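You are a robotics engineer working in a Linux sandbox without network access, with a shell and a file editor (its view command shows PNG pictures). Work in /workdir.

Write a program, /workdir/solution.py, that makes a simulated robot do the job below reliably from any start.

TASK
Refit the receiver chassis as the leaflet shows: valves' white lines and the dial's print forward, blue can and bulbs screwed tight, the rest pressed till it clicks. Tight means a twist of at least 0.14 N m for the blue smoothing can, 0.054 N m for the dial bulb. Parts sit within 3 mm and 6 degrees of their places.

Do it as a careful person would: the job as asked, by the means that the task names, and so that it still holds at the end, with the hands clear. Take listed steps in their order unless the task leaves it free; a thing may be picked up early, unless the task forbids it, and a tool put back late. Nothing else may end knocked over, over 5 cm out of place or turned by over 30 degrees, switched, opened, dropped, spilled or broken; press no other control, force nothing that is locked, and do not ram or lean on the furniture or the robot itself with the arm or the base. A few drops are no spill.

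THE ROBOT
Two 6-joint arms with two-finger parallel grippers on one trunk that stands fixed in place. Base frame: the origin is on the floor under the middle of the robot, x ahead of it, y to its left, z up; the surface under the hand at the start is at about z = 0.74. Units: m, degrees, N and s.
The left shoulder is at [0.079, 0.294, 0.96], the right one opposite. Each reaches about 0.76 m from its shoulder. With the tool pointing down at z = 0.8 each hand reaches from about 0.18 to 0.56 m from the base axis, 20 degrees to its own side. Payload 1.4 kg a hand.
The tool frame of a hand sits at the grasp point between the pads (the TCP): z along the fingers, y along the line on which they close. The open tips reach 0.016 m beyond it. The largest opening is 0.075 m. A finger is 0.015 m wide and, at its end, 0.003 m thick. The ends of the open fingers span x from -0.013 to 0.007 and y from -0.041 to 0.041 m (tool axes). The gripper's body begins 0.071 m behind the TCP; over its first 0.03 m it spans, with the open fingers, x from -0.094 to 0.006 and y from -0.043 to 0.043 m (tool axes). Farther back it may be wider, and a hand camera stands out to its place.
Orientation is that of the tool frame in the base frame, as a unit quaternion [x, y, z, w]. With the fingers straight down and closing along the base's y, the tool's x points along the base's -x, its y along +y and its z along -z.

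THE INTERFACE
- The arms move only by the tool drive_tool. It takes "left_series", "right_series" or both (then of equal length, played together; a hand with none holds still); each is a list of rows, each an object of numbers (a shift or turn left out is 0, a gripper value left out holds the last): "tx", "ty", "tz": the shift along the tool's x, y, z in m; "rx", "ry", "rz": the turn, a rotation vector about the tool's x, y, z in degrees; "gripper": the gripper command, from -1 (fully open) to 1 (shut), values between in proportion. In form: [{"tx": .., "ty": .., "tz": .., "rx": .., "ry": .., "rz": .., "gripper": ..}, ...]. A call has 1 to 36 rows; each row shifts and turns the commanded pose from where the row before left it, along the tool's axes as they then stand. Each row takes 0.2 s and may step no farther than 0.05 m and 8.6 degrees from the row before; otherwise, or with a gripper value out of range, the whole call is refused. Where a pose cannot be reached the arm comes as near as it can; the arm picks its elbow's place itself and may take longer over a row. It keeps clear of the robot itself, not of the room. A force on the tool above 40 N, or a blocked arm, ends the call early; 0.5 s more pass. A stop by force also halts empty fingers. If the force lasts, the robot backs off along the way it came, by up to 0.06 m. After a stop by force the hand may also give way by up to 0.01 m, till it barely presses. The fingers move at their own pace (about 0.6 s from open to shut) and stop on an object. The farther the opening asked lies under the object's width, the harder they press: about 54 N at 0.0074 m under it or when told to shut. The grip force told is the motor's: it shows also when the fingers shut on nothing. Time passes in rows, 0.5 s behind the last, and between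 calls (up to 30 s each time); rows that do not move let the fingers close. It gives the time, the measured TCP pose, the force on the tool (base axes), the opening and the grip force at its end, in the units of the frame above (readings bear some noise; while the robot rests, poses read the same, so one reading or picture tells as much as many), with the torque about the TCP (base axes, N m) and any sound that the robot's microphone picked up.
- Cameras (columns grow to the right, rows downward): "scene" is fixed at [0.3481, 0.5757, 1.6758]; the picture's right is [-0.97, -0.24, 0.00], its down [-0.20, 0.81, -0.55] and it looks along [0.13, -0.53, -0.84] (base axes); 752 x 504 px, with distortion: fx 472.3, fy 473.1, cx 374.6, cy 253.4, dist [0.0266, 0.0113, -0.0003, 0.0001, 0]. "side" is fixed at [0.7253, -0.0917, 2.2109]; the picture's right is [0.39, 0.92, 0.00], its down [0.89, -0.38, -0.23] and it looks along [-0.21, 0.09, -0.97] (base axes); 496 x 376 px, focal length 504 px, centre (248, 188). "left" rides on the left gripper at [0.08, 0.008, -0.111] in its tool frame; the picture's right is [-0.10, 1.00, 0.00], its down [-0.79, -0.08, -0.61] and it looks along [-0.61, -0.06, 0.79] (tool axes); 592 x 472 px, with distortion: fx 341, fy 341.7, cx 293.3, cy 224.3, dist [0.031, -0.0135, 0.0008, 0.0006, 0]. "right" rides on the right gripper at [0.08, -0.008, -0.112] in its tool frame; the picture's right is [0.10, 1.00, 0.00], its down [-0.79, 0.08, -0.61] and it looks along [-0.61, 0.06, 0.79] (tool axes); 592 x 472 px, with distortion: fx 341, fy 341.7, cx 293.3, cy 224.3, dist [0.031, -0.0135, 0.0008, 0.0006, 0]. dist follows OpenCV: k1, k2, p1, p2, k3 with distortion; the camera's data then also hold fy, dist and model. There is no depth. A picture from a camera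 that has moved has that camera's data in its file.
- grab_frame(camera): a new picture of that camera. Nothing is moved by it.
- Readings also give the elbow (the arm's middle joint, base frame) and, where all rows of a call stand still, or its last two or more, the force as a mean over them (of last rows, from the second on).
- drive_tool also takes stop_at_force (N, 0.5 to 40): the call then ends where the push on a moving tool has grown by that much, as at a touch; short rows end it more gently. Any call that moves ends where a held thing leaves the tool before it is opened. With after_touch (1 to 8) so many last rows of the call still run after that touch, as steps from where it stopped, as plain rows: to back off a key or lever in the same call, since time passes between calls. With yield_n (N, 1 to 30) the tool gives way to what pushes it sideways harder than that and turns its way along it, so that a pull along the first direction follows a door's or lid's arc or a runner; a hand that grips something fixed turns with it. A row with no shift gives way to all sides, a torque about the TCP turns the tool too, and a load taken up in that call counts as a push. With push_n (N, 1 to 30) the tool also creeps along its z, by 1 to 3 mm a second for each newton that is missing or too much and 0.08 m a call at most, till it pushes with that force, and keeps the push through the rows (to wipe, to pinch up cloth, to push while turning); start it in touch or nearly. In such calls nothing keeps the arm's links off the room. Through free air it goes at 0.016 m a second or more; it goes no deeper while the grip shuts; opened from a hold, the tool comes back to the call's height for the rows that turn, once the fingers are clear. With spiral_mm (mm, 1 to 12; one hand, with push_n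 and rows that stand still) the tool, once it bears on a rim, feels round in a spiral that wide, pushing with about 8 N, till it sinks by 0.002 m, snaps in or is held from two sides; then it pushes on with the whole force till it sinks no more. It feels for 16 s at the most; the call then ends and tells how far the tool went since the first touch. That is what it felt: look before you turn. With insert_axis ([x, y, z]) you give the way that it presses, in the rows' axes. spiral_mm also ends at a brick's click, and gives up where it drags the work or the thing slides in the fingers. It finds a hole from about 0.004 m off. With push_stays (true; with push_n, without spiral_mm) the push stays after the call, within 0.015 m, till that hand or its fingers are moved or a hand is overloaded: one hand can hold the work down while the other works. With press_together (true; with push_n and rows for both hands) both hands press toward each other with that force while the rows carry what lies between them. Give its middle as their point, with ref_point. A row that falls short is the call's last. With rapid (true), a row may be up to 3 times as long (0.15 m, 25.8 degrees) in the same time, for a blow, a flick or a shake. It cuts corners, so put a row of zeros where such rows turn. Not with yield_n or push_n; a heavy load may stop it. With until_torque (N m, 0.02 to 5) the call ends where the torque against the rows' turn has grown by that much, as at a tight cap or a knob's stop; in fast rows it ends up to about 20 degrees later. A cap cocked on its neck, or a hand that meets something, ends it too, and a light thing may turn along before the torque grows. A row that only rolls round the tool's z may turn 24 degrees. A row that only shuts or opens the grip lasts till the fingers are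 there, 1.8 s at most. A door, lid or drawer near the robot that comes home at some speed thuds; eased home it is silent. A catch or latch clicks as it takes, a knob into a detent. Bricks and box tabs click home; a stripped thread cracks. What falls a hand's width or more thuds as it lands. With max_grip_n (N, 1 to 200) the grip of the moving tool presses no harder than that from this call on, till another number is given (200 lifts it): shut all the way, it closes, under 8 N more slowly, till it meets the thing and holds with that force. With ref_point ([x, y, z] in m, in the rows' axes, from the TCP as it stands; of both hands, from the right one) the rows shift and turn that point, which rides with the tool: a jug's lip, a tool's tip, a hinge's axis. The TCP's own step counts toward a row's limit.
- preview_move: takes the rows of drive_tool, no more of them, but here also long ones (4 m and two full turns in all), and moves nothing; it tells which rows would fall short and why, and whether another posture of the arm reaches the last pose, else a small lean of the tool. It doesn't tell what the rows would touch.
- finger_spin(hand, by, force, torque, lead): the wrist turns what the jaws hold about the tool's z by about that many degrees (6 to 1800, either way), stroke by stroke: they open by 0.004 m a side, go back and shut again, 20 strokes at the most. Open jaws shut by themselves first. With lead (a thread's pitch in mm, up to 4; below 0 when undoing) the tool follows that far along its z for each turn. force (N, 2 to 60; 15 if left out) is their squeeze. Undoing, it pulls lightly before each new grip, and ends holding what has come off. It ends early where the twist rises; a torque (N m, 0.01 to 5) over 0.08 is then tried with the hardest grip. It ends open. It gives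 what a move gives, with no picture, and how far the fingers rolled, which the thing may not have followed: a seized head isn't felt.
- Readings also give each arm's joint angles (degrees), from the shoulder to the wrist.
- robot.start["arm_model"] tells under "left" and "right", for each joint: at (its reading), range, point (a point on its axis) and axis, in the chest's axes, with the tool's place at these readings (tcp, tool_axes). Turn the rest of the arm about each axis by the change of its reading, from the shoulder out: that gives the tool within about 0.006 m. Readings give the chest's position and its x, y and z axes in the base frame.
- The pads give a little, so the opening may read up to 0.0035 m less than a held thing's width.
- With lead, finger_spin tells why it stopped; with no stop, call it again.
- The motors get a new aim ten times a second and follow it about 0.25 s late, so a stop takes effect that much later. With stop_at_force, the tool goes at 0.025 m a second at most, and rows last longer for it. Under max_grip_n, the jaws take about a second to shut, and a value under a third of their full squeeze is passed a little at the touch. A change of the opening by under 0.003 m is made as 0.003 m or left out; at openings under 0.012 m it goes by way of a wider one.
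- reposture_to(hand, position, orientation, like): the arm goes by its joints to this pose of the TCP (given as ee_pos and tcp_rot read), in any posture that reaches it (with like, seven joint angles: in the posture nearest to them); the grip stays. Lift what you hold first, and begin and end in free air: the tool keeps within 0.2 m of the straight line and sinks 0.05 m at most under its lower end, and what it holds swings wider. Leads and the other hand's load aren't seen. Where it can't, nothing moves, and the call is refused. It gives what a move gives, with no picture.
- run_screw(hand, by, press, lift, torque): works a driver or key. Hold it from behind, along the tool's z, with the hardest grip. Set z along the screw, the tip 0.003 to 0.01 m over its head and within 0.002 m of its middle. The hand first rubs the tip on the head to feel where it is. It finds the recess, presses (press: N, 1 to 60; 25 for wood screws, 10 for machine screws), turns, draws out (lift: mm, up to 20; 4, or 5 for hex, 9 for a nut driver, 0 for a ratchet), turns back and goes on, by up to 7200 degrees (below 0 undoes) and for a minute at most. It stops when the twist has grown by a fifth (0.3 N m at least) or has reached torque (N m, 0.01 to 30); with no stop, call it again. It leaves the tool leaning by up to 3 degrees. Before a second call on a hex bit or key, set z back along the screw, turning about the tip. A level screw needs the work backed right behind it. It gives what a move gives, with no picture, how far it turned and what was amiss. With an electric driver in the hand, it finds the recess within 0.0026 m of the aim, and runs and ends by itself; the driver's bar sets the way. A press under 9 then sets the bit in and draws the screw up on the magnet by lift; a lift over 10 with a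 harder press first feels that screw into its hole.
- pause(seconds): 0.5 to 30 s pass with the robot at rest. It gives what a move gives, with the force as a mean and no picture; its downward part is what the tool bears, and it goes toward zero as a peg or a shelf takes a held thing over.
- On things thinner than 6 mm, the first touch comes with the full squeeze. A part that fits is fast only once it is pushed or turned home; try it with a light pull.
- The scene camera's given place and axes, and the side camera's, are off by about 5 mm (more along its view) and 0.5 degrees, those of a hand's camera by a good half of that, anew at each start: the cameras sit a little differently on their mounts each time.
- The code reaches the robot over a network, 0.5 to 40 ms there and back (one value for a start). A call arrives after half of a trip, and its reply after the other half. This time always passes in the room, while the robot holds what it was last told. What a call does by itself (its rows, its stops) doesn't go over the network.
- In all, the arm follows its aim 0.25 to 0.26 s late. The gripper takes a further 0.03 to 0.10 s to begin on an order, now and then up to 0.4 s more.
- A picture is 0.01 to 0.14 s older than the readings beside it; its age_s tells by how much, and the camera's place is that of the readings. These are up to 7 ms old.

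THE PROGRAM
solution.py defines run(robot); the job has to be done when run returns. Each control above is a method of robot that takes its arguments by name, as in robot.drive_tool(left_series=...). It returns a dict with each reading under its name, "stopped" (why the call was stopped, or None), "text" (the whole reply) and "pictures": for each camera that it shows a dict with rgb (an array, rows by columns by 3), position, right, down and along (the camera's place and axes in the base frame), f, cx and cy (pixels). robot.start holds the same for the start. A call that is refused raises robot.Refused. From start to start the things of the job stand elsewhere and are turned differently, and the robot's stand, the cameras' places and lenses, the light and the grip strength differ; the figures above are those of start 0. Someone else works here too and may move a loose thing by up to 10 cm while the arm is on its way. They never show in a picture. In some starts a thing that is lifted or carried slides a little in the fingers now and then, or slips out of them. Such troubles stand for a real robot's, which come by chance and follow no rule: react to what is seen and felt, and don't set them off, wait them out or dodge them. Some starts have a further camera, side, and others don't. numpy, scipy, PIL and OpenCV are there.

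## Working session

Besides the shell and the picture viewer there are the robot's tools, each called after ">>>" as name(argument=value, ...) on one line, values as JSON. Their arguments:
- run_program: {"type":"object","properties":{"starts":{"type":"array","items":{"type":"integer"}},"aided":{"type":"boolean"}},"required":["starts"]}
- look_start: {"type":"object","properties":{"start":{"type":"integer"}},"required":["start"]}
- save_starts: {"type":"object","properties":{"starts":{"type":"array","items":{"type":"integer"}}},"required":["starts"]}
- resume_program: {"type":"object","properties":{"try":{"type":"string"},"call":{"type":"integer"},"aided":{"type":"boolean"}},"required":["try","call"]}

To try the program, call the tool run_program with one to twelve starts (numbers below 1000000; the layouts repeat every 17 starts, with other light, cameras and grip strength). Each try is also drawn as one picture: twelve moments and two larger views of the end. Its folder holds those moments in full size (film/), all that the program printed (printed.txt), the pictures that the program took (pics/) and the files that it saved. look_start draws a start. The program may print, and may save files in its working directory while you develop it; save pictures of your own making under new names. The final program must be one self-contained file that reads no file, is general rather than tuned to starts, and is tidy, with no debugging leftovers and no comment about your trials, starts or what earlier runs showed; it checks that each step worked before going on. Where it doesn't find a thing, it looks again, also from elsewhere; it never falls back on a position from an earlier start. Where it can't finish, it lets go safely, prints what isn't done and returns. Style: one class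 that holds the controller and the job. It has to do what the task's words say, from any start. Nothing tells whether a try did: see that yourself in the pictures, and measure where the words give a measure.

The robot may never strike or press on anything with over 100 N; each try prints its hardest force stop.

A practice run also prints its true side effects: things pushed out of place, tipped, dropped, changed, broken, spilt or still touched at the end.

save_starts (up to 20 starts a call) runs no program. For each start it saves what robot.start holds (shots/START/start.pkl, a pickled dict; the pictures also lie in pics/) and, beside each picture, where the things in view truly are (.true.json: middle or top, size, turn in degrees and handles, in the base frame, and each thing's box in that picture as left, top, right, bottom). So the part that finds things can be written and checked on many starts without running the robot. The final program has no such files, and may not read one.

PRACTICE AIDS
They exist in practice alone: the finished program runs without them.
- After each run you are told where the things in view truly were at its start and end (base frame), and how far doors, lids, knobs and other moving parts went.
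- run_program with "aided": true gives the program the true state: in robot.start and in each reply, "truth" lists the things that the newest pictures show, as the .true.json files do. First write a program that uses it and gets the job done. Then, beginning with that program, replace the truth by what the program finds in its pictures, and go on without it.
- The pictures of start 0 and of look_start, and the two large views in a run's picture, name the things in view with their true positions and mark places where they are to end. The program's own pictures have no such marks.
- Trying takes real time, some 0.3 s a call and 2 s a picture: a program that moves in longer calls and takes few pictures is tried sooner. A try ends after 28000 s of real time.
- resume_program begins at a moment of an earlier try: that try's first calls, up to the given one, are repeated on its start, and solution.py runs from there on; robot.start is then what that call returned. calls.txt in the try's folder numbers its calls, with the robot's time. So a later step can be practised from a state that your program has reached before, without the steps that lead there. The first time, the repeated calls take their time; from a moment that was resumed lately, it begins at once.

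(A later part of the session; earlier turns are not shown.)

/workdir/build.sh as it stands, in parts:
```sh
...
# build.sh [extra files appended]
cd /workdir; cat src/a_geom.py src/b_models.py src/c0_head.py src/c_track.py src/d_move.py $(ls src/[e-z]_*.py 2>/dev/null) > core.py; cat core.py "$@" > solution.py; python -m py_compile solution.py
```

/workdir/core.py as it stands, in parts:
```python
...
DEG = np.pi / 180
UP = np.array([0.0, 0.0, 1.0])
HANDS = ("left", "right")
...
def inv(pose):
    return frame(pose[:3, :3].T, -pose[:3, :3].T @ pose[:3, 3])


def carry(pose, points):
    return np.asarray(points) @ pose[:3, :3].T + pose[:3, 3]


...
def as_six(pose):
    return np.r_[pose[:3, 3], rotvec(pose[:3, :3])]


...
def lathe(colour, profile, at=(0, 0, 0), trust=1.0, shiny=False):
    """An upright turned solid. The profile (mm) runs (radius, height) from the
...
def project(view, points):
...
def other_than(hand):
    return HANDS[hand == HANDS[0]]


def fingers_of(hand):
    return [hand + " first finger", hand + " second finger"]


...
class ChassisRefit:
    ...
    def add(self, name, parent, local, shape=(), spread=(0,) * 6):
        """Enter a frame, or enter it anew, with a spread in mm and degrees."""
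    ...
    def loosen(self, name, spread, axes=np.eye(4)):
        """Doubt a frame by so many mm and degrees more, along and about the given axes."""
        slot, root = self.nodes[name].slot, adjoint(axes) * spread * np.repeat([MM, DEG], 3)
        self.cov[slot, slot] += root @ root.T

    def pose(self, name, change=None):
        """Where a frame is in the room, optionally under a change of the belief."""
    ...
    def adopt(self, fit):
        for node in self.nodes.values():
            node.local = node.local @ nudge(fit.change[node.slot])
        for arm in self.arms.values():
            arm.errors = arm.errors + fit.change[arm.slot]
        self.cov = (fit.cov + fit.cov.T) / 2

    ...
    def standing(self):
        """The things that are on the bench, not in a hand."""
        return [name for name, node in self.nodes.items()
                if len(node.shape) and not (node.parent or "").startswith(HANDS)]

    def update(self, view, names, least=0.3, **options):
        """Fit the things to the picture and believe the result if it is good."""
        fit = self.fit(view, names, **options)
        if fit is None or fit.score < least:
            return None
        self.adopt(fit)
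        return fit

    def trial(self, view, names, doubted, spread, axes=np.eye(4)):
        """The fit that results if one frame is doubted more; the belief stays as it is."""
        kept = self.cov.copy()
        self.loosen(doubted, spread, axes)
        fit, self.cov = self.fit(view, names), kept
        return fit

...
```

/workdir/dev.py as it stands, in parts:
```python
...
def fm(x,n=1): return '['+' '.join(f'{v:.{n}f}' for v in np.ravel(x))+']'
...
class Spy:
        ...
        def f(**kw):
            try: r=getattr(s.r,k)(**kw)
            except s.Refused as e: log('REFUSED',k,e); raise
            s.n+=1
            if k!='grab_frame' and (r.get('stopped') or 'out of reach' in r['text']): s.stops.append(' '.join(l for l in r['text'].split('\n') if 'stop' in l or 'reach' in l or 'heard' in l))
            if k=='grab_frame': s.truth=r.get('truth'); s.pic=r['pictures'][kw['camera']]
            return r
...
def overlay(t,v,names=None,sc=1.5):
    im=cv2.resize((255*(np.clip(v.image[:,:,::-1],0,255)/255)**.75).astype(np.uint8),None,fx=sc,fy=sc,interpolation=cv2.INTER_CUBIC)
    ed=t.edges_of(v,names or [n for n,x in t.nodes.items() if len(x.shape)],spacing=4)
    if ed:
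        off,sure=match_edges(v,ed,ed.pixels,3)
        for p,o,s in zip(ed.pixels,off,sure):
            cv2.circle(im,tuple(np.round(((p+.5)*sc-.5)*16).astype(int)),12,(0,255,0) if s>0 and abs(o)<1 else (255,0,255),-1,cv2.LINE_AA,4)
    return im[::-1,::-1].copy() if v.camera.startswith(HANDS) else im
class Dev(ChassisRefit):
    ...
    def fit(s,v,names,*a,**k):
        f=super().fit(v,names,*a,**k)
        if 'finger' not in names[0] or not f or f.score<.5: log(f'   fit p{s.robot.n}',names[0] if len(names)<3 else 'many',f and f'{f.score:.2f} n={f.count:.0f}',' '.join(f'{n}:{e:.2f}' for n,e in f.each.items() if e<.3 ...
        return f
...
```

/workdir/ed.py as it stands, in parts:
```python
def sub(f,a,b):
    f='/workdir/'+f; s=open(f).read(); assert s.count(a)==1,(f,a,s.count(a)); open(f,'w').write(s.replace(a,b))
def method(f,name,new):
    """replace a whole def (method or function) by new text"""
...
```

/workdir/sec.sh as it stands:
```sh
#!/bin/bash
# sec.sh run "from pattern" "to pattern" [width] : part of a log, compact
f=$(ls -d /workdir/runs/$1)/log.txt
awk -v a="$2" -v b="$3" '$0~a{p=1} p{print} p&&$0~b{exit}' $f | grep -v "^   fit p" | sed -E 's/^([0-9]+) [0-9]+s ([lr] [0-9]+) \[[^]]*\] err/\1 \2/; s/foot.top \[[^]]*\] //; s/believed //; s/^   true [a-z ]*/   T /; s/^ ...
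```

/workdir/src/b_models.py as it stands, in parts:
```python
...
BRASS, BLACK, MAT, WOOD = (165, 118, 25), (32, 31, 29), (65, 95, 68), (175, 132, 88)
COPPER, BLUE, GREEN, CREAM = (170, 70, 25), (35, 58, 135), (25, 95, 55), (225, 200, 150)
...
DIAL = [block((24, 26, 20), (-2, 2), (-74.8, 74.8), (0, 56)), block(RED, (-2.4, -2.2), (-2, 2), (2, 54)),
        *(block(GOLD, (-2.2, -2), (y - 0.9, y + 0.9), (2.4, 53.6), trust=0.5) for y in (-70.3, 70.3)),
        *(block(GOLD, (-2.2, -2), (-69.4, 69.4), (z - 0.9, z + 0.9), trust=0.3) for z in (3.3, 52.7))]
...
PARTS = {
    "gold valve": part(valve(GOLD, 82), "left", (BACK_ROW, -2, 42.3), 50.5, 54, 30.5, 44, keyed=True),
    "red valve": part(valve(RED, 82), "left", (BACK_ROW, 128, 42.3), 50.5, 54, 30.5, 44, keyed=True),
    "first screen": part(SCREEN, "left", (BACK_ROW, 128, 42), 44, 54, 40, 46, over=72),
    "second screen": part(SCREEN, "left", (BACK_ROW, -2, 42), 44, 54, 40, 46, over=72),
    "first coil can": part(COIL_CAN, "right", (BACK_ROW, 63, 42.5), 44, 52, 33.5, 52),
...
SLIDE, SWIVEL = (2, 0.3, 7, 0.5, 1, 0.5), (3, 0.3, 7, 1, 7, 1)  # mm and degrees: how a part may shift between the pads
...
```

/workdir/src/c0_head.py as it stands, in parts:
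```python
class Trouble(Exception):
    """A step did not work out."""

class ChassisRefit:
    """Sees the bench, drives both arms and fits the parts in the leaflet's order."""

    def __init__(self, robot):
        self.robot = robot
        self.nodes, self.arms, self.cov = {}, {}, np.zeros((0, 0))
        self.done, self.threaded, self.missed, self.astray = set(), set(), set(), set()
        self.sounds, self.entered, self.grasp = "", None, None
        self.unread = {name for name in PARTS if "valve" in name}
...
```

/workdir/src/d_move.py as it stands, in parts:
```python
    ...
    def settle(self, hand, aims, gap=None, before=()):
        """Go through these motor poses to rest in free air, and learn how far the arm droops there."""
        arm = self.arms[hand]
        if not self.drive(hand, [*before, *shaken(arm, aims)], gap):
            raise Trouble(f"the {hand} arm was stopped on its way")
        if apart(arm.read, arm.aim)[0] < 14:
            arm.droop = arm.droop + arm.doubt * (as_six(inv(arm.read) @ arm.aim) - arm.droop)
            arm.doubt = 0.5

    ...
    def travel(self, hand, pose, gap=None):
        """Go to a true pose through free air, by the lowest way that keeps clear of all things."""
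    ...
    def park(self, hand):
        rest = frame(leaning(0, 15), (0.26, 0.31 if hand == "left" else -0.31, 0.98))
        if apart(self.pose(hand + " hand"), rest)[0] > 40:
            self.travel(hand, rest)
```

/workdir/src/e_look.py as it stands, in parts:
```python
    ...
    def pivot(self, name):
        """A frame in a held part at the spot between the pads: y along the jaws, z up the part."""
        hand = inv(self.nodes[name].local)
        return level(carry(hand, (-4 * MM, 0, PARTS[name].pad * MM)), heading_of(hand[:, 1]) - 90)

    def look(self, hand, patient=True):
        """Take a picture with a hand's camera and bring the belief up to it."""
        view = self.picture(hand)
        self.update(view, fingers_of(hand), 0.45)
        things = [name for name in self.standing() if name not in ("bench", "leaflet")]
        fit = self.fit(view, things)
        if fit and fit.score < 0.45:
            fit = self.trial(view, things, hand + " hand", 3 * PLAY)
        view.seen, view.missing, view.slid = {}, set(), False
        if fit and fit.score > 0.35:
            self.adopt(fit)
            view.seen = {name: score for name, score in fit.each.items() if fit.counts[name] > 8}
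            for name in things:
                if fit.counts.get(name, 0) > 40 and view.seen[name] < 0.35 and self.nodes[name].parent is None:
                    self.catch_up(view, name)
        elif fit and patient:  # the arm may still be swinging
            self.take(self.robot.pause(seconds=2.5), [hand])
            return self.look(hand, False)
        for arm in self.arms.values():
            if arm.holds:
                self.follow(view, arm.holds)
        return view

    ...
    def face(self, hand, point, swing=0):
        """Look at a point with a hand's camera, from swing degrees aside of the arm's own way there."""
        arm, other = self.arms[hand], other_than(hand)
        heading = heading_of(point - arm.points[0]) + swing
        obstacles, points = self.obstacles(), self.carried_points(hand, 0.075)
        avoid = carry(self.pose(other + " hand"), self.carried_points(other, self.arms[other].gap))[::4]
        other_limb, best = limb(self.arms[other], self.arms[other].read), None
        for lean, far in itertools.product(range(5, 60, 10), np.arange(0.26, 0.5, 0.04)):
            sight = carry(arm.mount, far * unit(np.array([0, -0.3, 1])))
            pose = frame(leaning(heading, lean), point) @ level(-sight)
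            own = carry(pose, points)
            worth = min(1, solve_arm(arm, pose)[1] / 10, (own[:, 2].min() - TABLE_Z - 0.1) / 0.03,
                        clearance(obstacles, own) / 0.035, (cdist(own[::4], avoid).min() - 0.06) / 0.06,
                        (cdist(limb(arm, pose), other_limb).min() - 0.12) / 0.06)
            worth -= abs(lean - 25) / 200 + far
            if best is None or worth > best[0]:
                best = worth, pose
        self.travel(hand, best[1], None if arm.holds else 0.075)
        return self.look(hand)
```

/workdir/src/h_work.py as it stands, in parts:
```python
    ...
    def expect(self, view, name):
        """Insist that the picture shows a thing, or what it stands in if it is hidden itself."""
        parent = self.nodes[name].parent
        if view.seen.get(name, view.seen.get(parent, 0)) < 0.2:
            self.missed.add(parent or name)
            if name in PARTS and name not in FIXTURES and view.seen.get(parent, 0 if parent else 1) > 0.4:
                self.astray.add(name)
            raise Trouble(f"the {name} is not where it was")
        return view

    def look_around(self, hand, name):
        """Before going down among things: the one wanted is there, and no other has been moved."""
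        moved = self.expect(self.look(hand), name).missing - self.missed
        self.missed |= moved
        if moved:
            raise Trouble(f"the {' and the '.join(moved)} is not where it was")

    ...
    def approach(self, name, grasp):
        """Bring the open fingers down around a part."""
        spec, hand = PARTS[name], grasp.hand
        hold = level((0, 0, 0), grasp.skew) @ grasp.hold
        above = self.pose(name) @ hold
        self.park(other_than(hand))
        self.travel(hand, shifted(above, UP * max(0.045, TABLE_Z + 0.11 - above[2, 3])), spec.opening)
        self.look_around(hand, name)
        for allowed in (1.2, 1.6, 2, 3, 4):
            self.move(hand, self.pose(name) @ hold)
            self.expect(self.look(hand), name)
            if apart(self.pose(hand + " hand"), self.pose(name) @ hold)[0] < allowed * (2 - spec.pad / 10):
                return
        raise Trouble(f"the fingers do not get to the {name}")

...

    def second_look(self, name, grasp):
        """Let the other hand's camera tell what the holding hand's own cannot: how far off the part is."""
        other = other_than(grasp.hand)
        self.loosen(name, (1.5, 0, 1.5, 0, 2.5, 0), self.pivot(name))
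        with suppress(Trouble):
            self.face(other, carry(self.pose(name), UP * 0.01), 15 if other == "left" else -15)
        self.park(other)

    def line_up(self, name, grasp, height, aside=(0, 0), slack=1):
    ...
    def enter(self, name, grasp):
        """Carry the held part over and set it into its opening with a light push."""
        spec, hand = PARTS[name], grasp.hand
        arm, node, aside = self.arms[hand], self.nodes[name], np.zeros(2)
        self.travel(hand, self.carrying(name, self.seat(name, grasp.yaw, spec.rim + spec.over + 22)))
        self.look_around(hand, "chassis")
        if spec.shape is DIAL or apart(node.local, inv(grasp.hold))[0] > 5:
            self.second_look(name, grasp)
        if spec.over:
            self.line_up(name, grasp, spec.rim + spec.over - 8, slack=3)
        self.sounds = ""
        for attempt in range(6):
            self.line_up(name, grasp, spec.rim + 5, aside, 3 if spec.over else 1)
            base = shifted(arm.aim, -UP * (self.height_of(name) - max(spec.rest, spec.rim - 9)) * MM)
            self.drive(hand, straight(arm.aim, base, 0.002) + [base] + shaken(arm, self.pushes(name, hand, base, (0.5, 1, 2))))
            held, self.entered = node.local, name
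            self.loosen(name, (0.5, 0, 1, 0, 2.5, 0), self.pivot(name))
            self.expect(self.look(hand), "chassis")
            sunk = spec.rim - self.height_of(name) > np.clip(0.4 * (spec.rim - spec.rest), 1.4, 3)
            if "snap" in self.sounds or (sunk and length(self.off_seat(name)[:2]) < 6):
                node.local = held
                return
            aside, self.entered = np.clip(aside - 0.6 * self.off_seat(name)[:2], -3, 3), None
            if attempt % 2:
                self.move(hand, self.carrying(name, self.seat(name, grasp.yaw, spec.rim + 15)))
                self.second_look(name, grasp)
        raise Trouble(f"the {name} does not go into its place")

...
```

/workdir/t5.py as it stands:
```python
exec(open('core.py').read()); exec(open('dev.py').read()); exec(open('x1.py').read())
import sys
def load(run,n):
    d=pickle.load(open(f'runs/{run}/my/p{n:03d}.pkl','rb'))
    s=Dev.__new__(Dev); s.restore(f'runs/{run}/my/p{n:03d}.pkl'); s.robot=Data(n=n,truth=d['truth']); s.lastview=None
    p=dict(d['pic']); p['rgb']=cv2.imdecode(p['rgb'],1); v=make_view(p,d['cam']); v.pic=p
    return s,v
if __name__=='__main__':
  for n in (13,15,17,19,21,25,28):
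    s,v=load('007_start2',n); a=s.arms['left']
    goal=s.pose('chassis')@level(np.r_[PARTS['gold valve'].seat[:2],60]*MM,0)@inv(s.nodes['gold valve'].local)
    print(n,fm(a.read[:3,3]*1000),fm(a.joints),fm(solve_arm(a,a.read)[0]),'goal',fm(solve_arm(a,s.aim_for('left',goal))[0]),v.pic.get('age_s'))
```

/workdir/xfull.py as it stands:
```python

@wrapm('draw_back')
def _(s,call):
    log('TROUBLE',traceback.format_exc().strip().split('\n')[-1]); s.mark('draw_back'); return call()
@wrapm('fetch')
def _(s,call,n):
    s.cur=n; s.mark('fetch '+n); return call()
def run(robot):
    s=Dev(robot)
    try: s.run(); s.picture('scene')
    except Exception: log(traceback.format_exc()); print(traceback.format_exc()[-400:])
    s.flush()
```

```bash
cd /workdir && python - <<'E'
from ed import *
sub('src/e_look.py','''        view.seen, view.missing, view.slid = {}, set(), False
        if fit and fit.score > 0.35:
            self.adopt(fit)
            view.seen = {name: score for name, score in fit.each.items() if fit.counts[name] > 8}
''','''        view.seen = {name: 0 for name in things if fit and fit.counts.get(name, 0) > 12}
        view.missing, view.slid = set(), False
        if fit and fit.score > 0.35:
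            self.adopt(fit)
            view.seen = {name: fit.each[name] for name in view.seen}
''')
sub('src/h_work.py','''        """Insist that the picture shows a thing, or what it stands in if it is hidden itself."""
        parent = self.nodes[name].parent
        if view.seen.get(name, view.seen.get(parent, 0)) < 0.2:''','''        """Insist that a thing shows where the picture should show it, or else what it stands in."""
        parent = self.nodes[name].parent
        if view.seen.get(name, view.seen.get(parent, 1)) < 0.2:''')
method('src/h_work.py','look_around','''
    def check_around(self, view, name):
        """Before going down among things: the one wanted is there, and no other has been moved."""
        for moved in self.expect(view, name).missing - self.missed:
            self.missed.add(moved)
            raise Trouble(f"the {moved} is not where it was")
        return view
''')
sub('src/h_work.py','self.look_around(hand, name)','self.check_around(self.look(hand), name)')
sub('src/h_work.py','''        self.look_around(hand, "chassis")
        if spec.shape is DIAL or''','''        view = self.check_around(self.look(hand), "chassis")
        if "chassis" not in view.seen or spec.shape is DIAL or''')
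method('src/h_work.py','second_look','''
    def second_look(self, name, grasp):
        """Let the other hand's camera tell what the holding hand's own cannot: how far off the part is."""
        other = other_than(grasp.hand)
        self.loosen(name, (1.5, 0, 1.5, 0, 2.5, 0), self.pivot(name))
        self.check_around(self.face(other, carry(self.pose(name), UP * 0.01), 15 if other == "left" else -15), "chassis")
        self.park(other)
''')
sub('src/e_look.py','''        self.travel(hand, best[1], None if arm.holds else 0.075)
''','''        with suppress(Halted):
            self.travel(hand, best[1], None if arm.holds else 0.075)
''')
sub('src/d_move.py','raise Trouble(f"the {hand} arm','raise Halted(f"the {hand} arm')
sub('src/c0_head.py','''class ChassisRefit:''','''class Halted(Trouble):
    """An arm did not get to where it was sent."""


class ChassisRefit:''')
E
./build.sh dev.py x1.py xfull.py
```

```text
(no output)
```

>>> run_program(starts=[10,5,6,9], aided=true)

```text
start 10: the program ran to its end; ended at 1379 s after 640 calls; force stops 0; side effects: none; picture: runs/027_start10/film.png
truly, at the start (base frame, m): receiver chassis middle [0.609, 0.003, 0.784], turned -83.0 degrees; black dial glass middle [0.503, -0.406, 0.774], turned -167.0 degrees; red valve middle [0.552, 0.234, 0.787], turned -60.0 degrees; gold valve middle [0.488, 0.228, 0.787], turned -120.0 degrees; grey valve middle [0.545, 0.3, 0.783], turned -75.0 degrees; glass valve middle [0.609, 0.306, 0.792], turned -100.0 degrees; black valve middle [0.615, 0.24, 0.789], turned -45.0 degrees; cream tuning drum middle [0.482, 0.294, 0.758], turned -85.0 degrees; copper coil can middle [0.592, -0.217, 0.779], turned -89.0 degrees; silver valve screen middle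 [0.435, 0.403, 0.771], turned -89.0 degrees; copper coil can middle [0.593, -0.283, 0.779], turned -89.0 degrees; silver valve screen middle [0.563, 0.394, 0.771], turned -91.0 degrees; blue smoothing can middle [0.529, -0.284, 0.781], turned -89.0 degrees; green voltage plug middle [0.528, -0.218, 0.758], turned -89.0 degrees; dial bulb middle [0.464, -0.22, 0.761], turned -89.0 degrees; dial bulb middle [0.465, -0.286, 0.761], turned -89.0 degrees
truly, at the end (base frame, m): receiver chassis middle [0.609, 0.003, 0.784], turned -83.0 degrees; black dial glass middle [0.545, -0.005, 0.81], turned -83.0 degrees; red valve middle [0.661, 0.138, 0.823], turned -83.0 degrees; gold valve middle [0.676, 0.009, 0.823], turned -83.0 degrees; grey valve middle [0.601, 0.064, 0.819], turned -84.0 degrees; glass valve middle [0.609, 0.001, 0.828], turned -82.0 degrees; black valve middle [0.617, -0.063, 0.825], turned -83.0 degrees; cream tuning drum middle [0.593, 0.13, 0.823], turned -113.0 degrees; copper coil can middle [0.669, 0.074, 0.816], turned -38.0 degrees; silver valve screen middle [0.661, 0.138, 0.813], turned -120.0 degrees; copper coil can middle [0.685, -0.055, 0.816], turned -68.0 degrees; silver valve screen middle [0.677, 0.009, 0.813], turned -100.0 degrees; blue smoothing can middle [0.625, -0.126, 0.818], turned -67.0 degrees; green voltage plug middle [0.565, -0.146, 0.796], turned -84.0 degrees; dial bulb middle [0.535, 0.096, 0.812], turned -61.0 degrees; dial bulb middle [0.56, -0.106, 0.812], turned -68.0 degrees
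The chassis is refitted.

start 5: the program ran to its end; ended at 1196 s after 513 calls; force stops 0; side effects: none; picture: runs/027_start5/film.png
truly, at the start (base frame, m): receiver chassis middle [0.525, -0.005, 0.784], turned -90.0 degrees; black dial glass middle [0.596, -0.381, 0.774], turned -158.0 degrees; red valve middle [0.512, 0.223, 0.787], turned -69.0 degrees; gold valve middle [0.448, 0.227, 0.787], turned -129.0 degrees; grey valve middle [0.517, 0.288, 0.783], turned -84.0 degrees; glass valve middle [0.58, 0.284, 0.792], turned -109.0 degrees; black valve middle [0.576, 0.218, 0.789], turned -54.0 degrees; cream tuning drum middle [0.453, 0.293, 0.758], turned -94.0 degrees; copper coil can middle [0.59, -0.232, 0.779], turned -95.0 degrees; silver valve screen middle [0.487, 0.378, 0.771], turned -105.0 degrees; copper coil can middle [0.584, -0.297, 0.779], turned -95.0 degrees; silver valve screen middle [0.616, 0.411, 0.771], turned -118.0 degrees; blue smoothing can middle [0.52, -0.292, 0.781], turned -95.0 degrees; green voltage plug middle [0.526, -0.226, 0.758], turned -95.0 degrees; dial bulb middle [0.462, -0.221, 0.761], turned -95.0 degrees; dial bulb middle [0.457, -0.287, 0.761], turned -95.0 degrees
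truly, at the end (base frame, m): receiver chassis middle [0.525, -0.005, 0.784], turned -90.0 degrees; black dial glass middle [0.461, -0.005, 0.81], turned -90.0 degrees; red valve middle [0.593, 0.123, 0.823], turned -90.0 degrees; gold valve middle [0.593, -0.007, 0.823], turned -90.0 degrees; grey valve middle [0.525, 0.057, 0.819], turned -90.0 degrees; glass valve middle [0.525, -0.007, 0.828], turned -89.0 degrees; black valve middle [0.526, -0.071, 0.825], turned -88.0 degrees; cream tuning drum middle [0.525, 0.123, 0.823], turned 150.0 degrees; copper coil can middle [0.593, 0.058, 0.816], turned -98.0 degrees; silver valve screen middle [0.593, 0.123, 0.813], turned -128.0 degrees; copper coil can middle [0.594, -0.072, 0.816], turned -74.0 degrees; silver valve screen middle [0.593, -0.007, 0.813], turned -163.0 degrees; blue smoothing can middle [0.526, -0.135, 0.818], turned -73.0 degrees; green voltage plug middle [0.464, -0.147, 0.796], turned -97.0 degrees; dial bulb middle [0.463, 0.097, 0.812], turned -60.0 degrees; dial bulb middle [0.464, -0.107, 0.812], turned -58.0 degrees
The chassis is refitted.

start 6: the program ran to its end; ended at 1192 s after 533 calls; force stops 0; side effects: none; picture: runs/027_start6/film.png
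truly, at the start (base frame, m): receiver chassis middle [0.546, -0.01, 0.784], turned -94.0 degrees; black dial glass middle [0.509, -0.412, 0.774], turned -157.0 degrees; red valve middle [0.497, 0.224, 0.787], turned -68.0 degrees; gold valve middle [0.433, 0.227, 0.787], turned -128.0 degrees; grey valve middle [0.501, 0.29, 0.783], turned -83.0 degrees; glass valve middle [0.565, 0.286, 0.792], turned -108.0 degrees; black valve middle [0.561, 0.22, 0.789], turned -53.0 degrees; cream tuning drum middle [0.437, 0.293, 0.758], turned -93.0 degrees; copper coil can middle [0.601, -0.239, 0.779], turned -95.0 degrees; silver valve screen middle [0.474, 0.403, 0.771], turned -58.0 degrees; copper coil can middle [0.595, -0.304, 0.779], turned -95.0 degrees; silver valve screen middle [0.555, 0.359, 0.771], turned -81.0 degrees; blue smoothing can middle [0.531, -0.299, 0.781], turned -95.0 degrees; green voltage plug middle [0.537, -0.233, 0.758], turned -95.0 degrees; dial bulb middle [0.473, -0.228, 0.761], turned -95.0 degrees; dial bulb middle [0.468, -0.294, 0.761], turned -95.0 degrees
truly, at the end (base frame, m): receiver chassis middle [0.546, -0.01, 0.784], turned -94.0 degrees; black dial glass middle [0.482, -0.005, 0.81], turned -94.0 degrees; red valve middle [0.622, 0.113, 0.823], turned -94.0 degrees; gold valve middle [0.614, -0.016, 0.823], turned -93.0 degrees; grey valve middle [0.55, 0.052, 0.819], turned -94.0 degrees; glass valve middle [0.546, -0.012, 0.828], turned -93.0 degrees; black valve middle [0.542, -0.076, 0.825], turned -93.0 degrees; cream tuning drum middle [0.555, 0.118, 0.823], turned -102.0 degrees; copper coil can middle [0.618, 0.048, 0.816], turned -94.0 degrees; silver valve screen middle [0.622, 0.113, 0.813], turned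 -91.0 degrees; copper coil can middle [0.61, -0.081, 0.816], turned -79.0 degrees; silver valve screen middle [0.614, -0.017, 0.813], turned -93.0 degrees; blue smoothing can middle [0.538, -0.14, 0.818], turned -80.0 degrees; green voltage plug middle [0.475, -0.148, 0.796], turned -101.0 degrees; dial bulb middle [0.491, 0.096, 0.812], turned -58.0 degrees; dial bulb middle [0.478, -0.108, 0.812], turned -72.0 degrees
The chassis is refitted.

start 9: the program ran to its end; ended at 1878 s after 933 calls; force stops 0; side effects: none; picture: runs/027_start9/film.png
truly, at the start (base frame, m): receiver chassis middle [0.563, 0.0, 0.784], turned -89.0 degrees; black dial glass middle [0.569, -0.406, 0.774], turned -162.0 degrees; red valve middle [0.484, 0.235, 0.787], turned -70.0 degrees; gold valve middle [0.42, 0.241, 0.787], turned -130.0 degrees; grey valve middle [0.49, 0.3, 0.783], turned -85.0 degrees; glass valve middle [0.553, 0.294, 0.792], turned -110.0 degrees; black valve middle [0.547, 0.229, 0.789], turned -55.0 degrees; cream tuning drum middle [0.426, 0.306, 0.758], turned -95.0 degrees; copper coil can middle [0.616, -0.221, 0.779], turned -87.0 degrees; silver valve screen middle [0.429, 0.38, 0.771], turned -69.0 degrees; copper coil can middle [0.62, -0.287, 0.779], turned -87.0 degrees; silver valve screen middle [0.689, 0.247, 0.771], turned -87.0 degrees; blue smoothing can middle [0.556, -0.29, 0.781], turned -87.0 degrees; green voltage plug middle [0.553, -0.224, 0.758], turned -87.0 degrees; dial bulb middle [0.489, -0.227, 0.761], turned -87.0 degrees; dial bulb middle [0.492, -0.293, 0.761], turned -87.0 degrees
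truly, at the end (base frame, m): receiver chassis middle [0.564, 0.0, 0.784], turned -89.0 degrees; black dial glass middle [0.569, -0.406, 0.774], turned -162.0 degrees; red valve middle [0.63, 0.129, 0.823], turned -90.0 degrees; gold valve middle [0.632, -0.001, 0.823], turned -89.0 degrees; grey valve middle [0.563, 0.062, 0.819], turned -89.0 degrees; glass valve middle [0.563, -0.002, 0.829], turned -89.0 degrees; black valve middle [0.564, -0.066, 0.825], turned -89.0 degrees; cream tuning drum middle [0.562, 0.128, 0.823], turned -105.0 degrees; copper coil can middle [0.631, 0.064, 0.816], turned -82.0 degrees; silver valve screen middle [0.63, 0.129, 0.813], turned -98.0 degrees; copper coil can middle [0.633, -0.066, 0.816], turned -67.0 degrees; silver valve screen middle [0.632, -0.001, 0.813], turned -50.0 degrees; blue smoothing can middle [0.565, -0.13, 0.818], turned -74.0 degrees; green voltage plug middle [0.55, -0.224, 0.758], turned -130.0 degrees; dial bulb middle [0.487, -0.226, 0.761], turned -88.0 degrees; dial bulb middle [0.49, -0.292, 0.761], turned -87.0 degrees
At the voltage plug: the voltage plug does not go into its place.
At the voltage plug: the voltage plug does not go into its place.
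At the voltage plug: the voltage plug does not go into its place.
At the voltage plug: the voltage plug does not go into its place.
At the voltage plug: the voltage plug does not go into its place.
At the voltage plug: the voltage plug does not go into its place.
Not done: voltage plug, first bulb, second bulb, dial glass.
```

```bash
cd /workdir; grep -n "STOP\|TROUBLE\|SLID\|IMPAT" runs/027_start*/log.txt | cut -c10-150 | head -30; ./sec.sh 027_start9 "fetch voltage" "draw_back" 150 | head -52
```

```text
start10/log.txt:1137:      p468r off [-112.2 -304.7] h 34.3 tilt 0.3 ch 0.60 held 0.54 SLID
start5/log.txt:811:      p319l off [3.6 -0.9] h 106.4 tilt 3.4 ch 0.59 held 0.56 SLID
start6/log.txt:841:      p337l off [1.3 1.6] h 106.7 tilt 5.8 ch 0.52 held 0.43 SLID
start9/log.txt:445:      p143r off [-0.7 0.1] h 61.7 tilt 1.8 ch 0.54 held 0.55 SLID
start9/log.txt:903:      p370r off [46.3 -79.4] h 37.0 tilt 11.5 ch 0.71 held 0.62 SLID
start9/log.txt:1145:TROUBLE <run_path>.Trouble: the voltage plug does not go into its place
start9/log.txt:1250:      p481l off [-3.0 1.8] h 75.4 tilt 8.2 ch 0.60 held 0.36 SLID
start9/log.txt:1258:      p484r off [-0.1 2.8] h 56.2 tilt 8.3 ch 0.63 held 0.43 SLID
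start9/log.txt:1429:      p537l off [-3.5 0.5] h 74.7 tilt 9.9 ch 0.61 held 0.36 SLID
start9/log.txt:1432:TROUBLE <run_path>.Trouble: the voltage plug does not go into its place
start9/log.txt:1729:TROUBLE <run_path>.Trouble: the voltage plug does not go into its place
start9/log.txt:1753:      p643l off [10.6 9.2] h 69.2 tilt 19.4 ch 0.61 held 0.39 SLID
start9/log.txt:1842:      p671l off [-2.1 3.0] h 74.2 tilt 11.9 ch 0.61 held 0.36 SLID
start9/log.txt:2023:TROUBLE <run_path>.Trouble: the voltage plug does not go into its place
start9/log.txt:2136:      p766l off [-4.4 3.3] h 73.0 tilt 12.2 ch 0.61 held 0.39 SLID
start9/log.txt:2317:TROUBLE <run_path>.Trouble: the voltage plug does not go into its place
start9/log.txt:2610:TROUBLE <run_path>.Trouble: the voltage plug does not go into its place
start9/log.txt:2636:TROUBLE NoneType: None
=== fetch voltage plug (call 358)
PLAN voltage plug right lean 10 turn 15.0 yaw 7 skew 0 sweep 0 ease .93
359 l 19 z978.9 [1.4 1.3 1.2 .1 -.2 .1] F [0 1 1] [.01 -.02 .02] gap 63.6 .1  
360 r 18 z848.2 [-2.8 1.0 .7 .2 .2 -.1] F [-1 0 -1] [.02 -.02 -.01] gap 35.0 .1  
 p361r voltage plug .73 in hand [6.9 -2.3 83.4]
362 r 13 z777.1 [-2.8 1.4 1.8 .2 .2 0] F [-2 -0 0] [-.02 -.02 .00] gap 35.0 .0  
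 p363r voltage plug .65 in hand [-3.6 -1.5 14.0]
364 r 7 z772.4 [-2.9 .8 -1.2 .1 .3 .1] F [3 1 -0] [-.01 .02 .03] gap 35.0 .0  
 p365r voltage plug .59 in hand [-5.0 .3 9.4]
366 r 7 z775.2 [-2.8 .9 .0 -.1 .1 -.1] F [2 1 1] [-.03 .03 -.02] gap 35.0 .0  
 p367r voltage plug .62 in hand [-3.8 -.6 12.2]
368 r 1 z774.5 [-3.4 .6 -.7 -.1 .2 -.2] F [-1 0 0] [-.03 .01 .03] gap 20.7 52.5  
369 r 12 z802.9 [-2.9 1.4 .4 .4 .2 .1] F [-3 -1 -1] [.02 -.02 -.01] gap 20.7 52.9  
 p370r off [46.3 -79.4] h 37.0 tilt 11.5 ch .71 held .62 SLID
 T [550 -222 787] yaw 2 tilt 0 | [559.1 -221.5 789.3] yaw 2 tilt 11.5 
=== enter voltage plug (call 370)
371 r 19 z840.8 [-3.2 1.9 -.1 .1 .3 -.1] F [-8 -3 0] [.06 -.07 .06] gap 20.7 53.3  
 p372r off [.3 1.8] h 70.9 tilt 5.2 ch .64 held .29 
 T [505 -141 823] yaw 7 tilt 6 | [513.7 -140.6 823.4] yaw 8 tilt 5.2 
373 r 8 z825.9 [-3.0 .4 -.2 .0 .6 -.1] F [-1 1 -0] [.00 .02 .00] gap 20.7 53.0  
 p374r off [-2.3 .2] h 56.5 tilt 3.2 ch .64 held .41 
 T [502 -142 806] yaw 8 tilt 8 | [511.6 -142.1 809.0] yaw 8 tilt 3.2 
375 r 7 z827.0 [-2.1 .9 1.7 .2 .2 -.1] F [-3 -1 0] [.04 -.01 .00] gap 20.7 53.2  
 p376r off [.6 1.9] h 58.4 tilt 4.0 ch .63 held .42 
 T [505 -141 808] yaw 7 tilt 7 | [514.3 -140.4 810.9] yaw 8 tilt 4.0 
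377 r 7 z824.0 [-2.3 .5 .5 .0 .3 .1] F [1 0 -1] [.01 .03 .01] gap 20.7 53.1  
 p378r off [.2 .8] h 55.5 tilt 3.6 ch .64 held .41 
 T [505 -142 805] yaw 8 tilt 8 | [514.0 -141.3 808.0] yaw 8 tilt 3.6 
379 r 16 z816.5 [-3.2 -.9 11.1 -.1 -.1 -.4] F [-2 -1 2] [.11 -.33 -.10] gap 20.7 52.7  
 p380r off [-.3 -.2] h 48.6 tilt 3.5 ch .64 held .50 
 T [504 -143 798] yaw 7 tilt 7 | [513.5 -142.3 801.0] yaw 7 tilt 3.5 
381 r 8 z822.1 [-2.5 -.2 -1.2 -.1 .6 .2] F [2 2 0] [.01 -.02 .00] gap 20.7 52.5  
 p382r off [-1.7 .2] h 53.1 tilt 3.1 ch .64 held .41 
 T [503 -142 802] yaw 8 tilt 8 | [512.3 -142.0 805.6] yaw 8 tilt 3.1 
383 r 7 z823.3 [-3.0 .1 -1.9 0 .5 0] F [0 -0 -0] [.03 -.01 .05] gap 20.7 53.1  
 p384r off [-.8 1.7] h 54.6 tilt 3.4 ch .64 held .41 
 T [504 -141 804] yaw 7 tilt 7 | [513.1 -140.6 807.1] yaw 8 tilt 3.4 
385 r 7 z827.0 [-2.4 .0 1.3 .1 .2 -.2] F [-0 0 -0] [.01 -.01 .02] gap 20.7 52.9  
 p386r off [.6 1.4] h 58.5 tilt 3.9 ch .64 held .41 
 T [505 -141 808] yaw 7 tilt 7 | [514.4 -140.8 811.0] yaw 8 tilt 3.9 
387 r 7 z822.6 [-2.9 -.1 -1.7 0 .7 .0] F [1 1 -1] [-.01 -.01 .04] gap 20.7 52.9  
 p388r off [-1.6 .9] h 53.6 tilt 2.8 ch .65 held .43 
 T [503 -142 803] yaw 7 tilt 8 | [512.5 -141.3 806.1] yaw 8 tilt 2.8 
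389 r 7 z826.8 [-2.3 1.0 1.3 .4 .1 -.2] F [-3 -1 -0] [.03 .00 .03] gap 20.7 53.0  
 p390r off [1.9 3.1] h 58.5 tilt 4.1 ch .63 held .44 
 T [507 -139 808] yaw 7 tilt 6 | [515.7 -139.1 811.0] yaw 8 tilt 4.1 
391 r 18 z822.4 [-.8 -.4 18.1 .5 -.8 -.2] F [4 1 7] [.03 -.02 -.03] gap 20.7 53.1  
 p392r off [3.3 3.6] h 54.8 tilt 4.1 ch .63 held .46 
 T [508 -139 804] yaw 7 tilt 6 | [517.1 -138.6 807.3] yaw 8 tilt 4.1 
393 r 9 z833.9 [-2.6 -.6 .4 .3 .2 .1] F [-6 -3 -1] [.00 -.08 -.02] gap 20.7 52.9  
394 l 18 z1002.5 [1.8 1.2 -.2 .2 -.2 .2] F [1 -1 1] [-.03 .03 -.05] gap 74.5 .0  
 p395l off [3.0 1.6] h 67.2 tilt 3.4 ch .61 held .34 
```

```bash
cd /workdir && grep "fit p3\(67\|70\|72\) " runs/027_start9/log.txt | cut -c1-100; cat > t15.py <<'E'
from t5 import *
log=lambda *a:None
ims=[];raw=[]
for run,n in [('027_start9',367),('027_start9',370),('027_start9',395)]:
    s,v=load(run,n); h=v.camera.split()[0]; nm='voltage plug'
    s.update(v,fingers_of(h),.45); s.update(v,[k for k in s.standing() if k not in('bench','leaflet')]); 
    if n==370: f=s.update(v,[nm]); print(f.score)
    c=project(v,carry(inv(s.pose(v.camera))@s.pose(nm),UP*.015)); half=42 if h=='right' else 25; sc=420/2/half
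    c=np.array(v.size.shape[::-1])-1-c
    for im,k,L in ((overlay(s,v,sc=5),5,ims),((255*(v.pic['rgb'][::-1,::-1,::-1]/255)**.6).astype(np.uint8),1,raw)):
        M=np.array([[sc/k,0,(half-c[0])*sc],[0,sc/k,(half-c[1])*sc]]); L.append(cv2.warpAffine(np.ascontiguousarray(im),M,(420,420),flags=cv2.INTER_CUBIC))
cv2.imwrite('v/m1.png',np.vstack([np.hstack(ims),np.hstack(raw)]))
E
python t15.py
```

```text
   fit p367 many 0.69 n=842 
   fit p370 many 0.70 n=956 dial stand:0.01 dial glass:0.22
   fit p370 voltage plug 0.43 n=47 
   fit p370 voltage plug 0.44 n=47 
   fit p370 voltage plug 0.62 n=48 
   fit p372 many 0.66 n=1265 
   fit p372 voltage plug 0.29 n=42 
   fit p372 voltage plug 0.27 n=44 
   fit p372 voltage plug 0.29 n=43 
0.4213668538598203
```

View /workdir/v/m1.png

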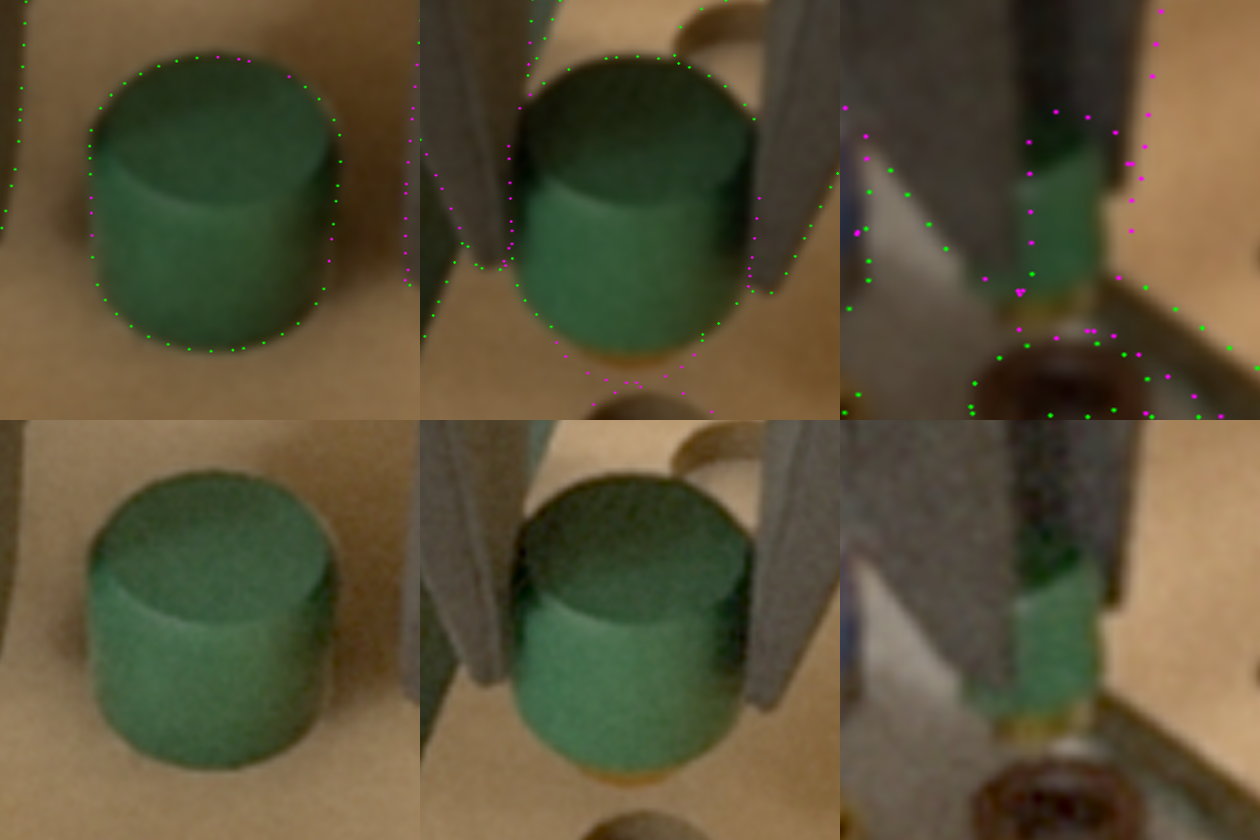

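```bash
cd /workdir && cat > t12.py <<'E'
from t5 import *
import glob
os.chdir('/workdir')
log=lambda *a:None
def held(name,runs,nmax=1):
    S=[]
    for r in runs:
        txt=open(f'runs/{r}/log.txt').read()
        for n in list(dict.fromkeys(re.findall(r'fit p(\d+) '+name,txt)))[:nmax]:
            s,v=load(r,int(n)); h=v.camera.split()[0]
            if h not in HANDS or s.arms[h].holds!=name: continue
            s.update(v,fingers_of(h),.45); s.update(v,[k for k in s.standing() if k not in('bench','leaflet')]); S.append((s,v))
    return S
def ev(S,name,sh,tag):
    out=[];tl=[]
    for s,v in S:
        s.nodes[name].shape=sh; f=s.fit(v,[name]); out.append(f.score if f else 0)
        g=s.trial(v,[name],name,SWIVEL,s.pivot(name)); P=s.pivot(name); tl.append(as_six(inv(P)@inv(s.pose(name))@s.pose(name,g.change)@P)[4]/DEG)
    print(tag,'%.3f'%np.mean(out),fm(out,2).replace('0.','.'),'tilt',fm(tl,0))
RUNS=['018_start8','021_start0','021_start3','021_start4','025_start7','026_start7','027_start10','027_start5','027_start6','027_start9']
if __name__=='__main__':
    n='voltage plug'; S=held(n,RUNS)
    for r0,c,z0 in [(7.3,.01,9),(7,.01,9),(7,1,9),(7,1.5,9),(7,2,9),(7,3,9),(6,1,9),(7,1.5,10),(7,2,10)]:
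        ev(S,n,[lathe(BRASS,[(0,0),(r0-c,0),(r0,c),(r0,z0,GREEN),(10.8,z0),(10.8,23.8),(9.6,25),(0,25)])],(r0,c,z0))
E
python t12.py
```

```text
(7.3, 0.01, 9) 0.542 [.56 .50 .56 .57 .54 .60 .46 .56 .60 .47] tilt [-1 -9 -3 -1 -6 -5 -10 -8 -5 -10]
(7, 0.01, 9) 0.562 [.59 .54 .58 .57 .56 .62 .49 .56 .63 .48] tilt [-2 -8 -2 -2 -5 -3 -8 -6 -3 -9]
(7, 1, 9) 0.611 [.62 .57 .63 .63 .58 .63 .59 .62 .66 .57] tilt [-1 -6 -3 -1 -4 -1 -5 -4 -3 -6]
(7, 1.5, 9) 0.621 [.64 .60 .63 .61 .60 .64 .62 .62 .63 .60] tilt [-1 -5 -3 -1 -3 -2 -3 -3 -2 -4]
(7, 2, 9) 0.630 [.65 .60 .63 .62 .62 .68 .60 .66 .64 .59] tilt [-1 -4 -3 -1 -3 -2 -1 -3 -2 -2]
(7, 3, 9) 0.621 [.64 .61 .63 .61 .63 .68 .54 .66 .67 .55] tilt [-1 -4 -2 -1 -3 -2 3 -3 -2 2]
(6, 1, 9) 0.633 [.65 .63 .65 .59 .62 .67 .59 .66 .69 .58] tilt [-1 -2 -3 -1 -3 -2 0 -3 -2 -0]
(7, 1.5, 10) 0.516 [.62 .44 .56 .56 .51 .58 .44 .50 .51 .44] tilt [-2 -8 -3 -2 -5 -5 -7 -6 -4 -7]
(7, 2, 10) 0.531 [.60 .46 .60 .58 .52 .58 .45 .52 .53 .47] tilt [-2 -7 -3 -2 -4 -3 -5 -4 -3 -6]
```

```bash
cd /workdir && cat > t16.py <<'E'
from t12 import *
n='voltage plug'; S=held(n,RUNS)
for r0,c,z0,ch in [(7,2,8.5,1.2),(7,2,8,1.2),(7,2,9,.7),(7,2,8.5,.7)]:
    ev(S,n,[lathe(BRASS,[(0,0),(r0-c,0),(r0,c),(r0,z0,GREEN),(10.8,z0),(10.8,25-ch),(10.8-ch,25),(0,25)])],(r0,c,z0,ch))
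for n in PARTS:
    if 'plug' not in n: ev(held(n,RUNS[5:],2),n,PARTS[n].shape,f'{n:16s}')
E
python t16.py
```

```text
(7, 2, 8.5, 1.2) 0.657 [.65 .67 .65 .59 .64 .68 .64 .67 .75 .63] tilt [-1 -4 -3 -1 -2 -1 1 -3 -2 0]
(7, 2, 8, 1.2) 0.663 [.65 .74 .64 .61 .66 .65 .63 .71 .72 .62] tilt [-1 -3 -3 -1 -2 -0 3 -2 -1 2]
(7, 2, 9, 0.7) 0.649 [.65 .66 .62 .63 .62 .68 .67 .65 .70 .63] tilt [-1 -3 -3 -1 -3 -1 -1 -3 -2 -2]
(7, 2, 8.5, 0.7) 0.658 [.64 .68 .63 .58 .66 .68 .66 .69 .72 .64] tilt [-1 -3 -3 -1 -2 -0 1 -2 -1 0]
gold valve       0.639 [.67 .70 .62 .62 .61 .66 .61 .64 .59 .67] tilt [0 1 0 1 -1 1 0 1 1 1]
red valve        0.638 [.68 .65 .64 .66 .54 .64 .64 .63 .65 .65] tilt [0 1 0 1 0 0 0 0 -0 0]
first screen     0.651 [.69 .72 .60 .63 .62] tilt [0 1 1 1 1]
second screen    0.707 [.75 .70 .66 .73 .70] tilt [0 1 0 0 0]
first coil can   0.542 [.46 .47 .54 .60 .58 .60 .46 .55 .51 .65] tilt [-8 -7 -6 -0 -1 -1 -7 -2 -1 -1]
second coil can  0.484 [.50 .50 .52 .59 .53 .58 .50 .53 .26 .31] tilt [-0 -0 -0 -1 0 -0 0 -1 -8 -7]
black valve      0.745 [.77 .78 .78 .73 .73 .75 .73 .69 .75 .73] tilt [-1 1 2 0 0 -1 0 2 1 1]
glass valve      0.780 [.80 .80 .76 .80 .79 .78 .76 .78 .77 .77] tilt [0 1 1 1 1 1 0 0 0 0]
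grey valve       0.637 [.68 .59 .68 .65 .63 .61 .61 .56 .68 .66] tilt [-0 -0 0 0 -1 -0 -0 -1 -1 -0]
blue can         0.539 [.52 .49 .59 .55 .57 .51 .56 .53 .55 .53] tilt [1 0 -0 -0 1 -0 1 -0 1 0]
tuning drum      0.401 [.41 .41 .34 .51 .45 .38 .35 .33 .39 .43] tilt [-11 7 2 -0 -10 4 -9 -4 2 -6]
first bulb       0.449 [.50 .47 .40 .35 .52 .41 .51 .44] tilt [-12 -22 -15 -3 -14 -1 -14 -3]
second bulb      0.466 [.48 .42 .49 .51 .51 .43 .48 .41] tilt [-9 -12 -11 2 -11 -13 4 4]
dial glass       0.723 [.73 .51 .70 .80 .81 .76 .87 .61] tilt [1 -3 -3 -1 -1 -2 -2 -1]
```

```bash
cd /workdir && python - <<'E'
from ed import *
import re
s=open('src/b_models.py').read()
s=re.sub(r'PLUG = .*','PLUG = [lathe(BRASS, [(0, 0), (5, 0), (7, 2), (7, 8.3, GREEN), (10.8, 8.3), (10.8, 24), (9.8, 25), (0, 25)])]',s)
open('src/b_models.py','w').write(s)
E
./build.sh dev.py x1.py xfull.py; cat > t15.py <<'E'
from t12 import *
ims=[];raw=[]
for run,nm,half,z in [('026_start7','first coil can',55,.014),('027_start9','tuning drum',100,.015),('027_start10','first bulb',50,.015),('027_start5','second bulb',50,.015)]:
    s,v=held(nm,[run])[0]; f=s.update(v,[nm]); print(f.score)
    c=project(v,carry(inv(s.pose(v.camera))@s.pose(nm),UP*z)); sc=380/2/half
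    c=np.array(v.size.shape[::-1])-1-c
    for im,k,L in ((overlay(s,v,[nm],sc=sc),sc,ims),((255*(v.pic['rgb'][::-1,::-1,::-1]/255)**.6).astype(np.uint8),1,raw)):
        M=np.array([[sc/k,0,(half-c[0])*sc],[0,sc/k,(half-c[1])*sc]]); L.append(cv2.warpAffine(np.ascontiguousarray(im),M,(380,380),flags=cv2.INTER_CUBIC))
cv2.imwrite('v/m1.png',np.vstack([np.hstack(ims),np.hstack(raw)]))
E
python t15.py
```

```text
0.4600818108857436
0.3928337872347498
0.4104103819333549
0.5080440455210896
```

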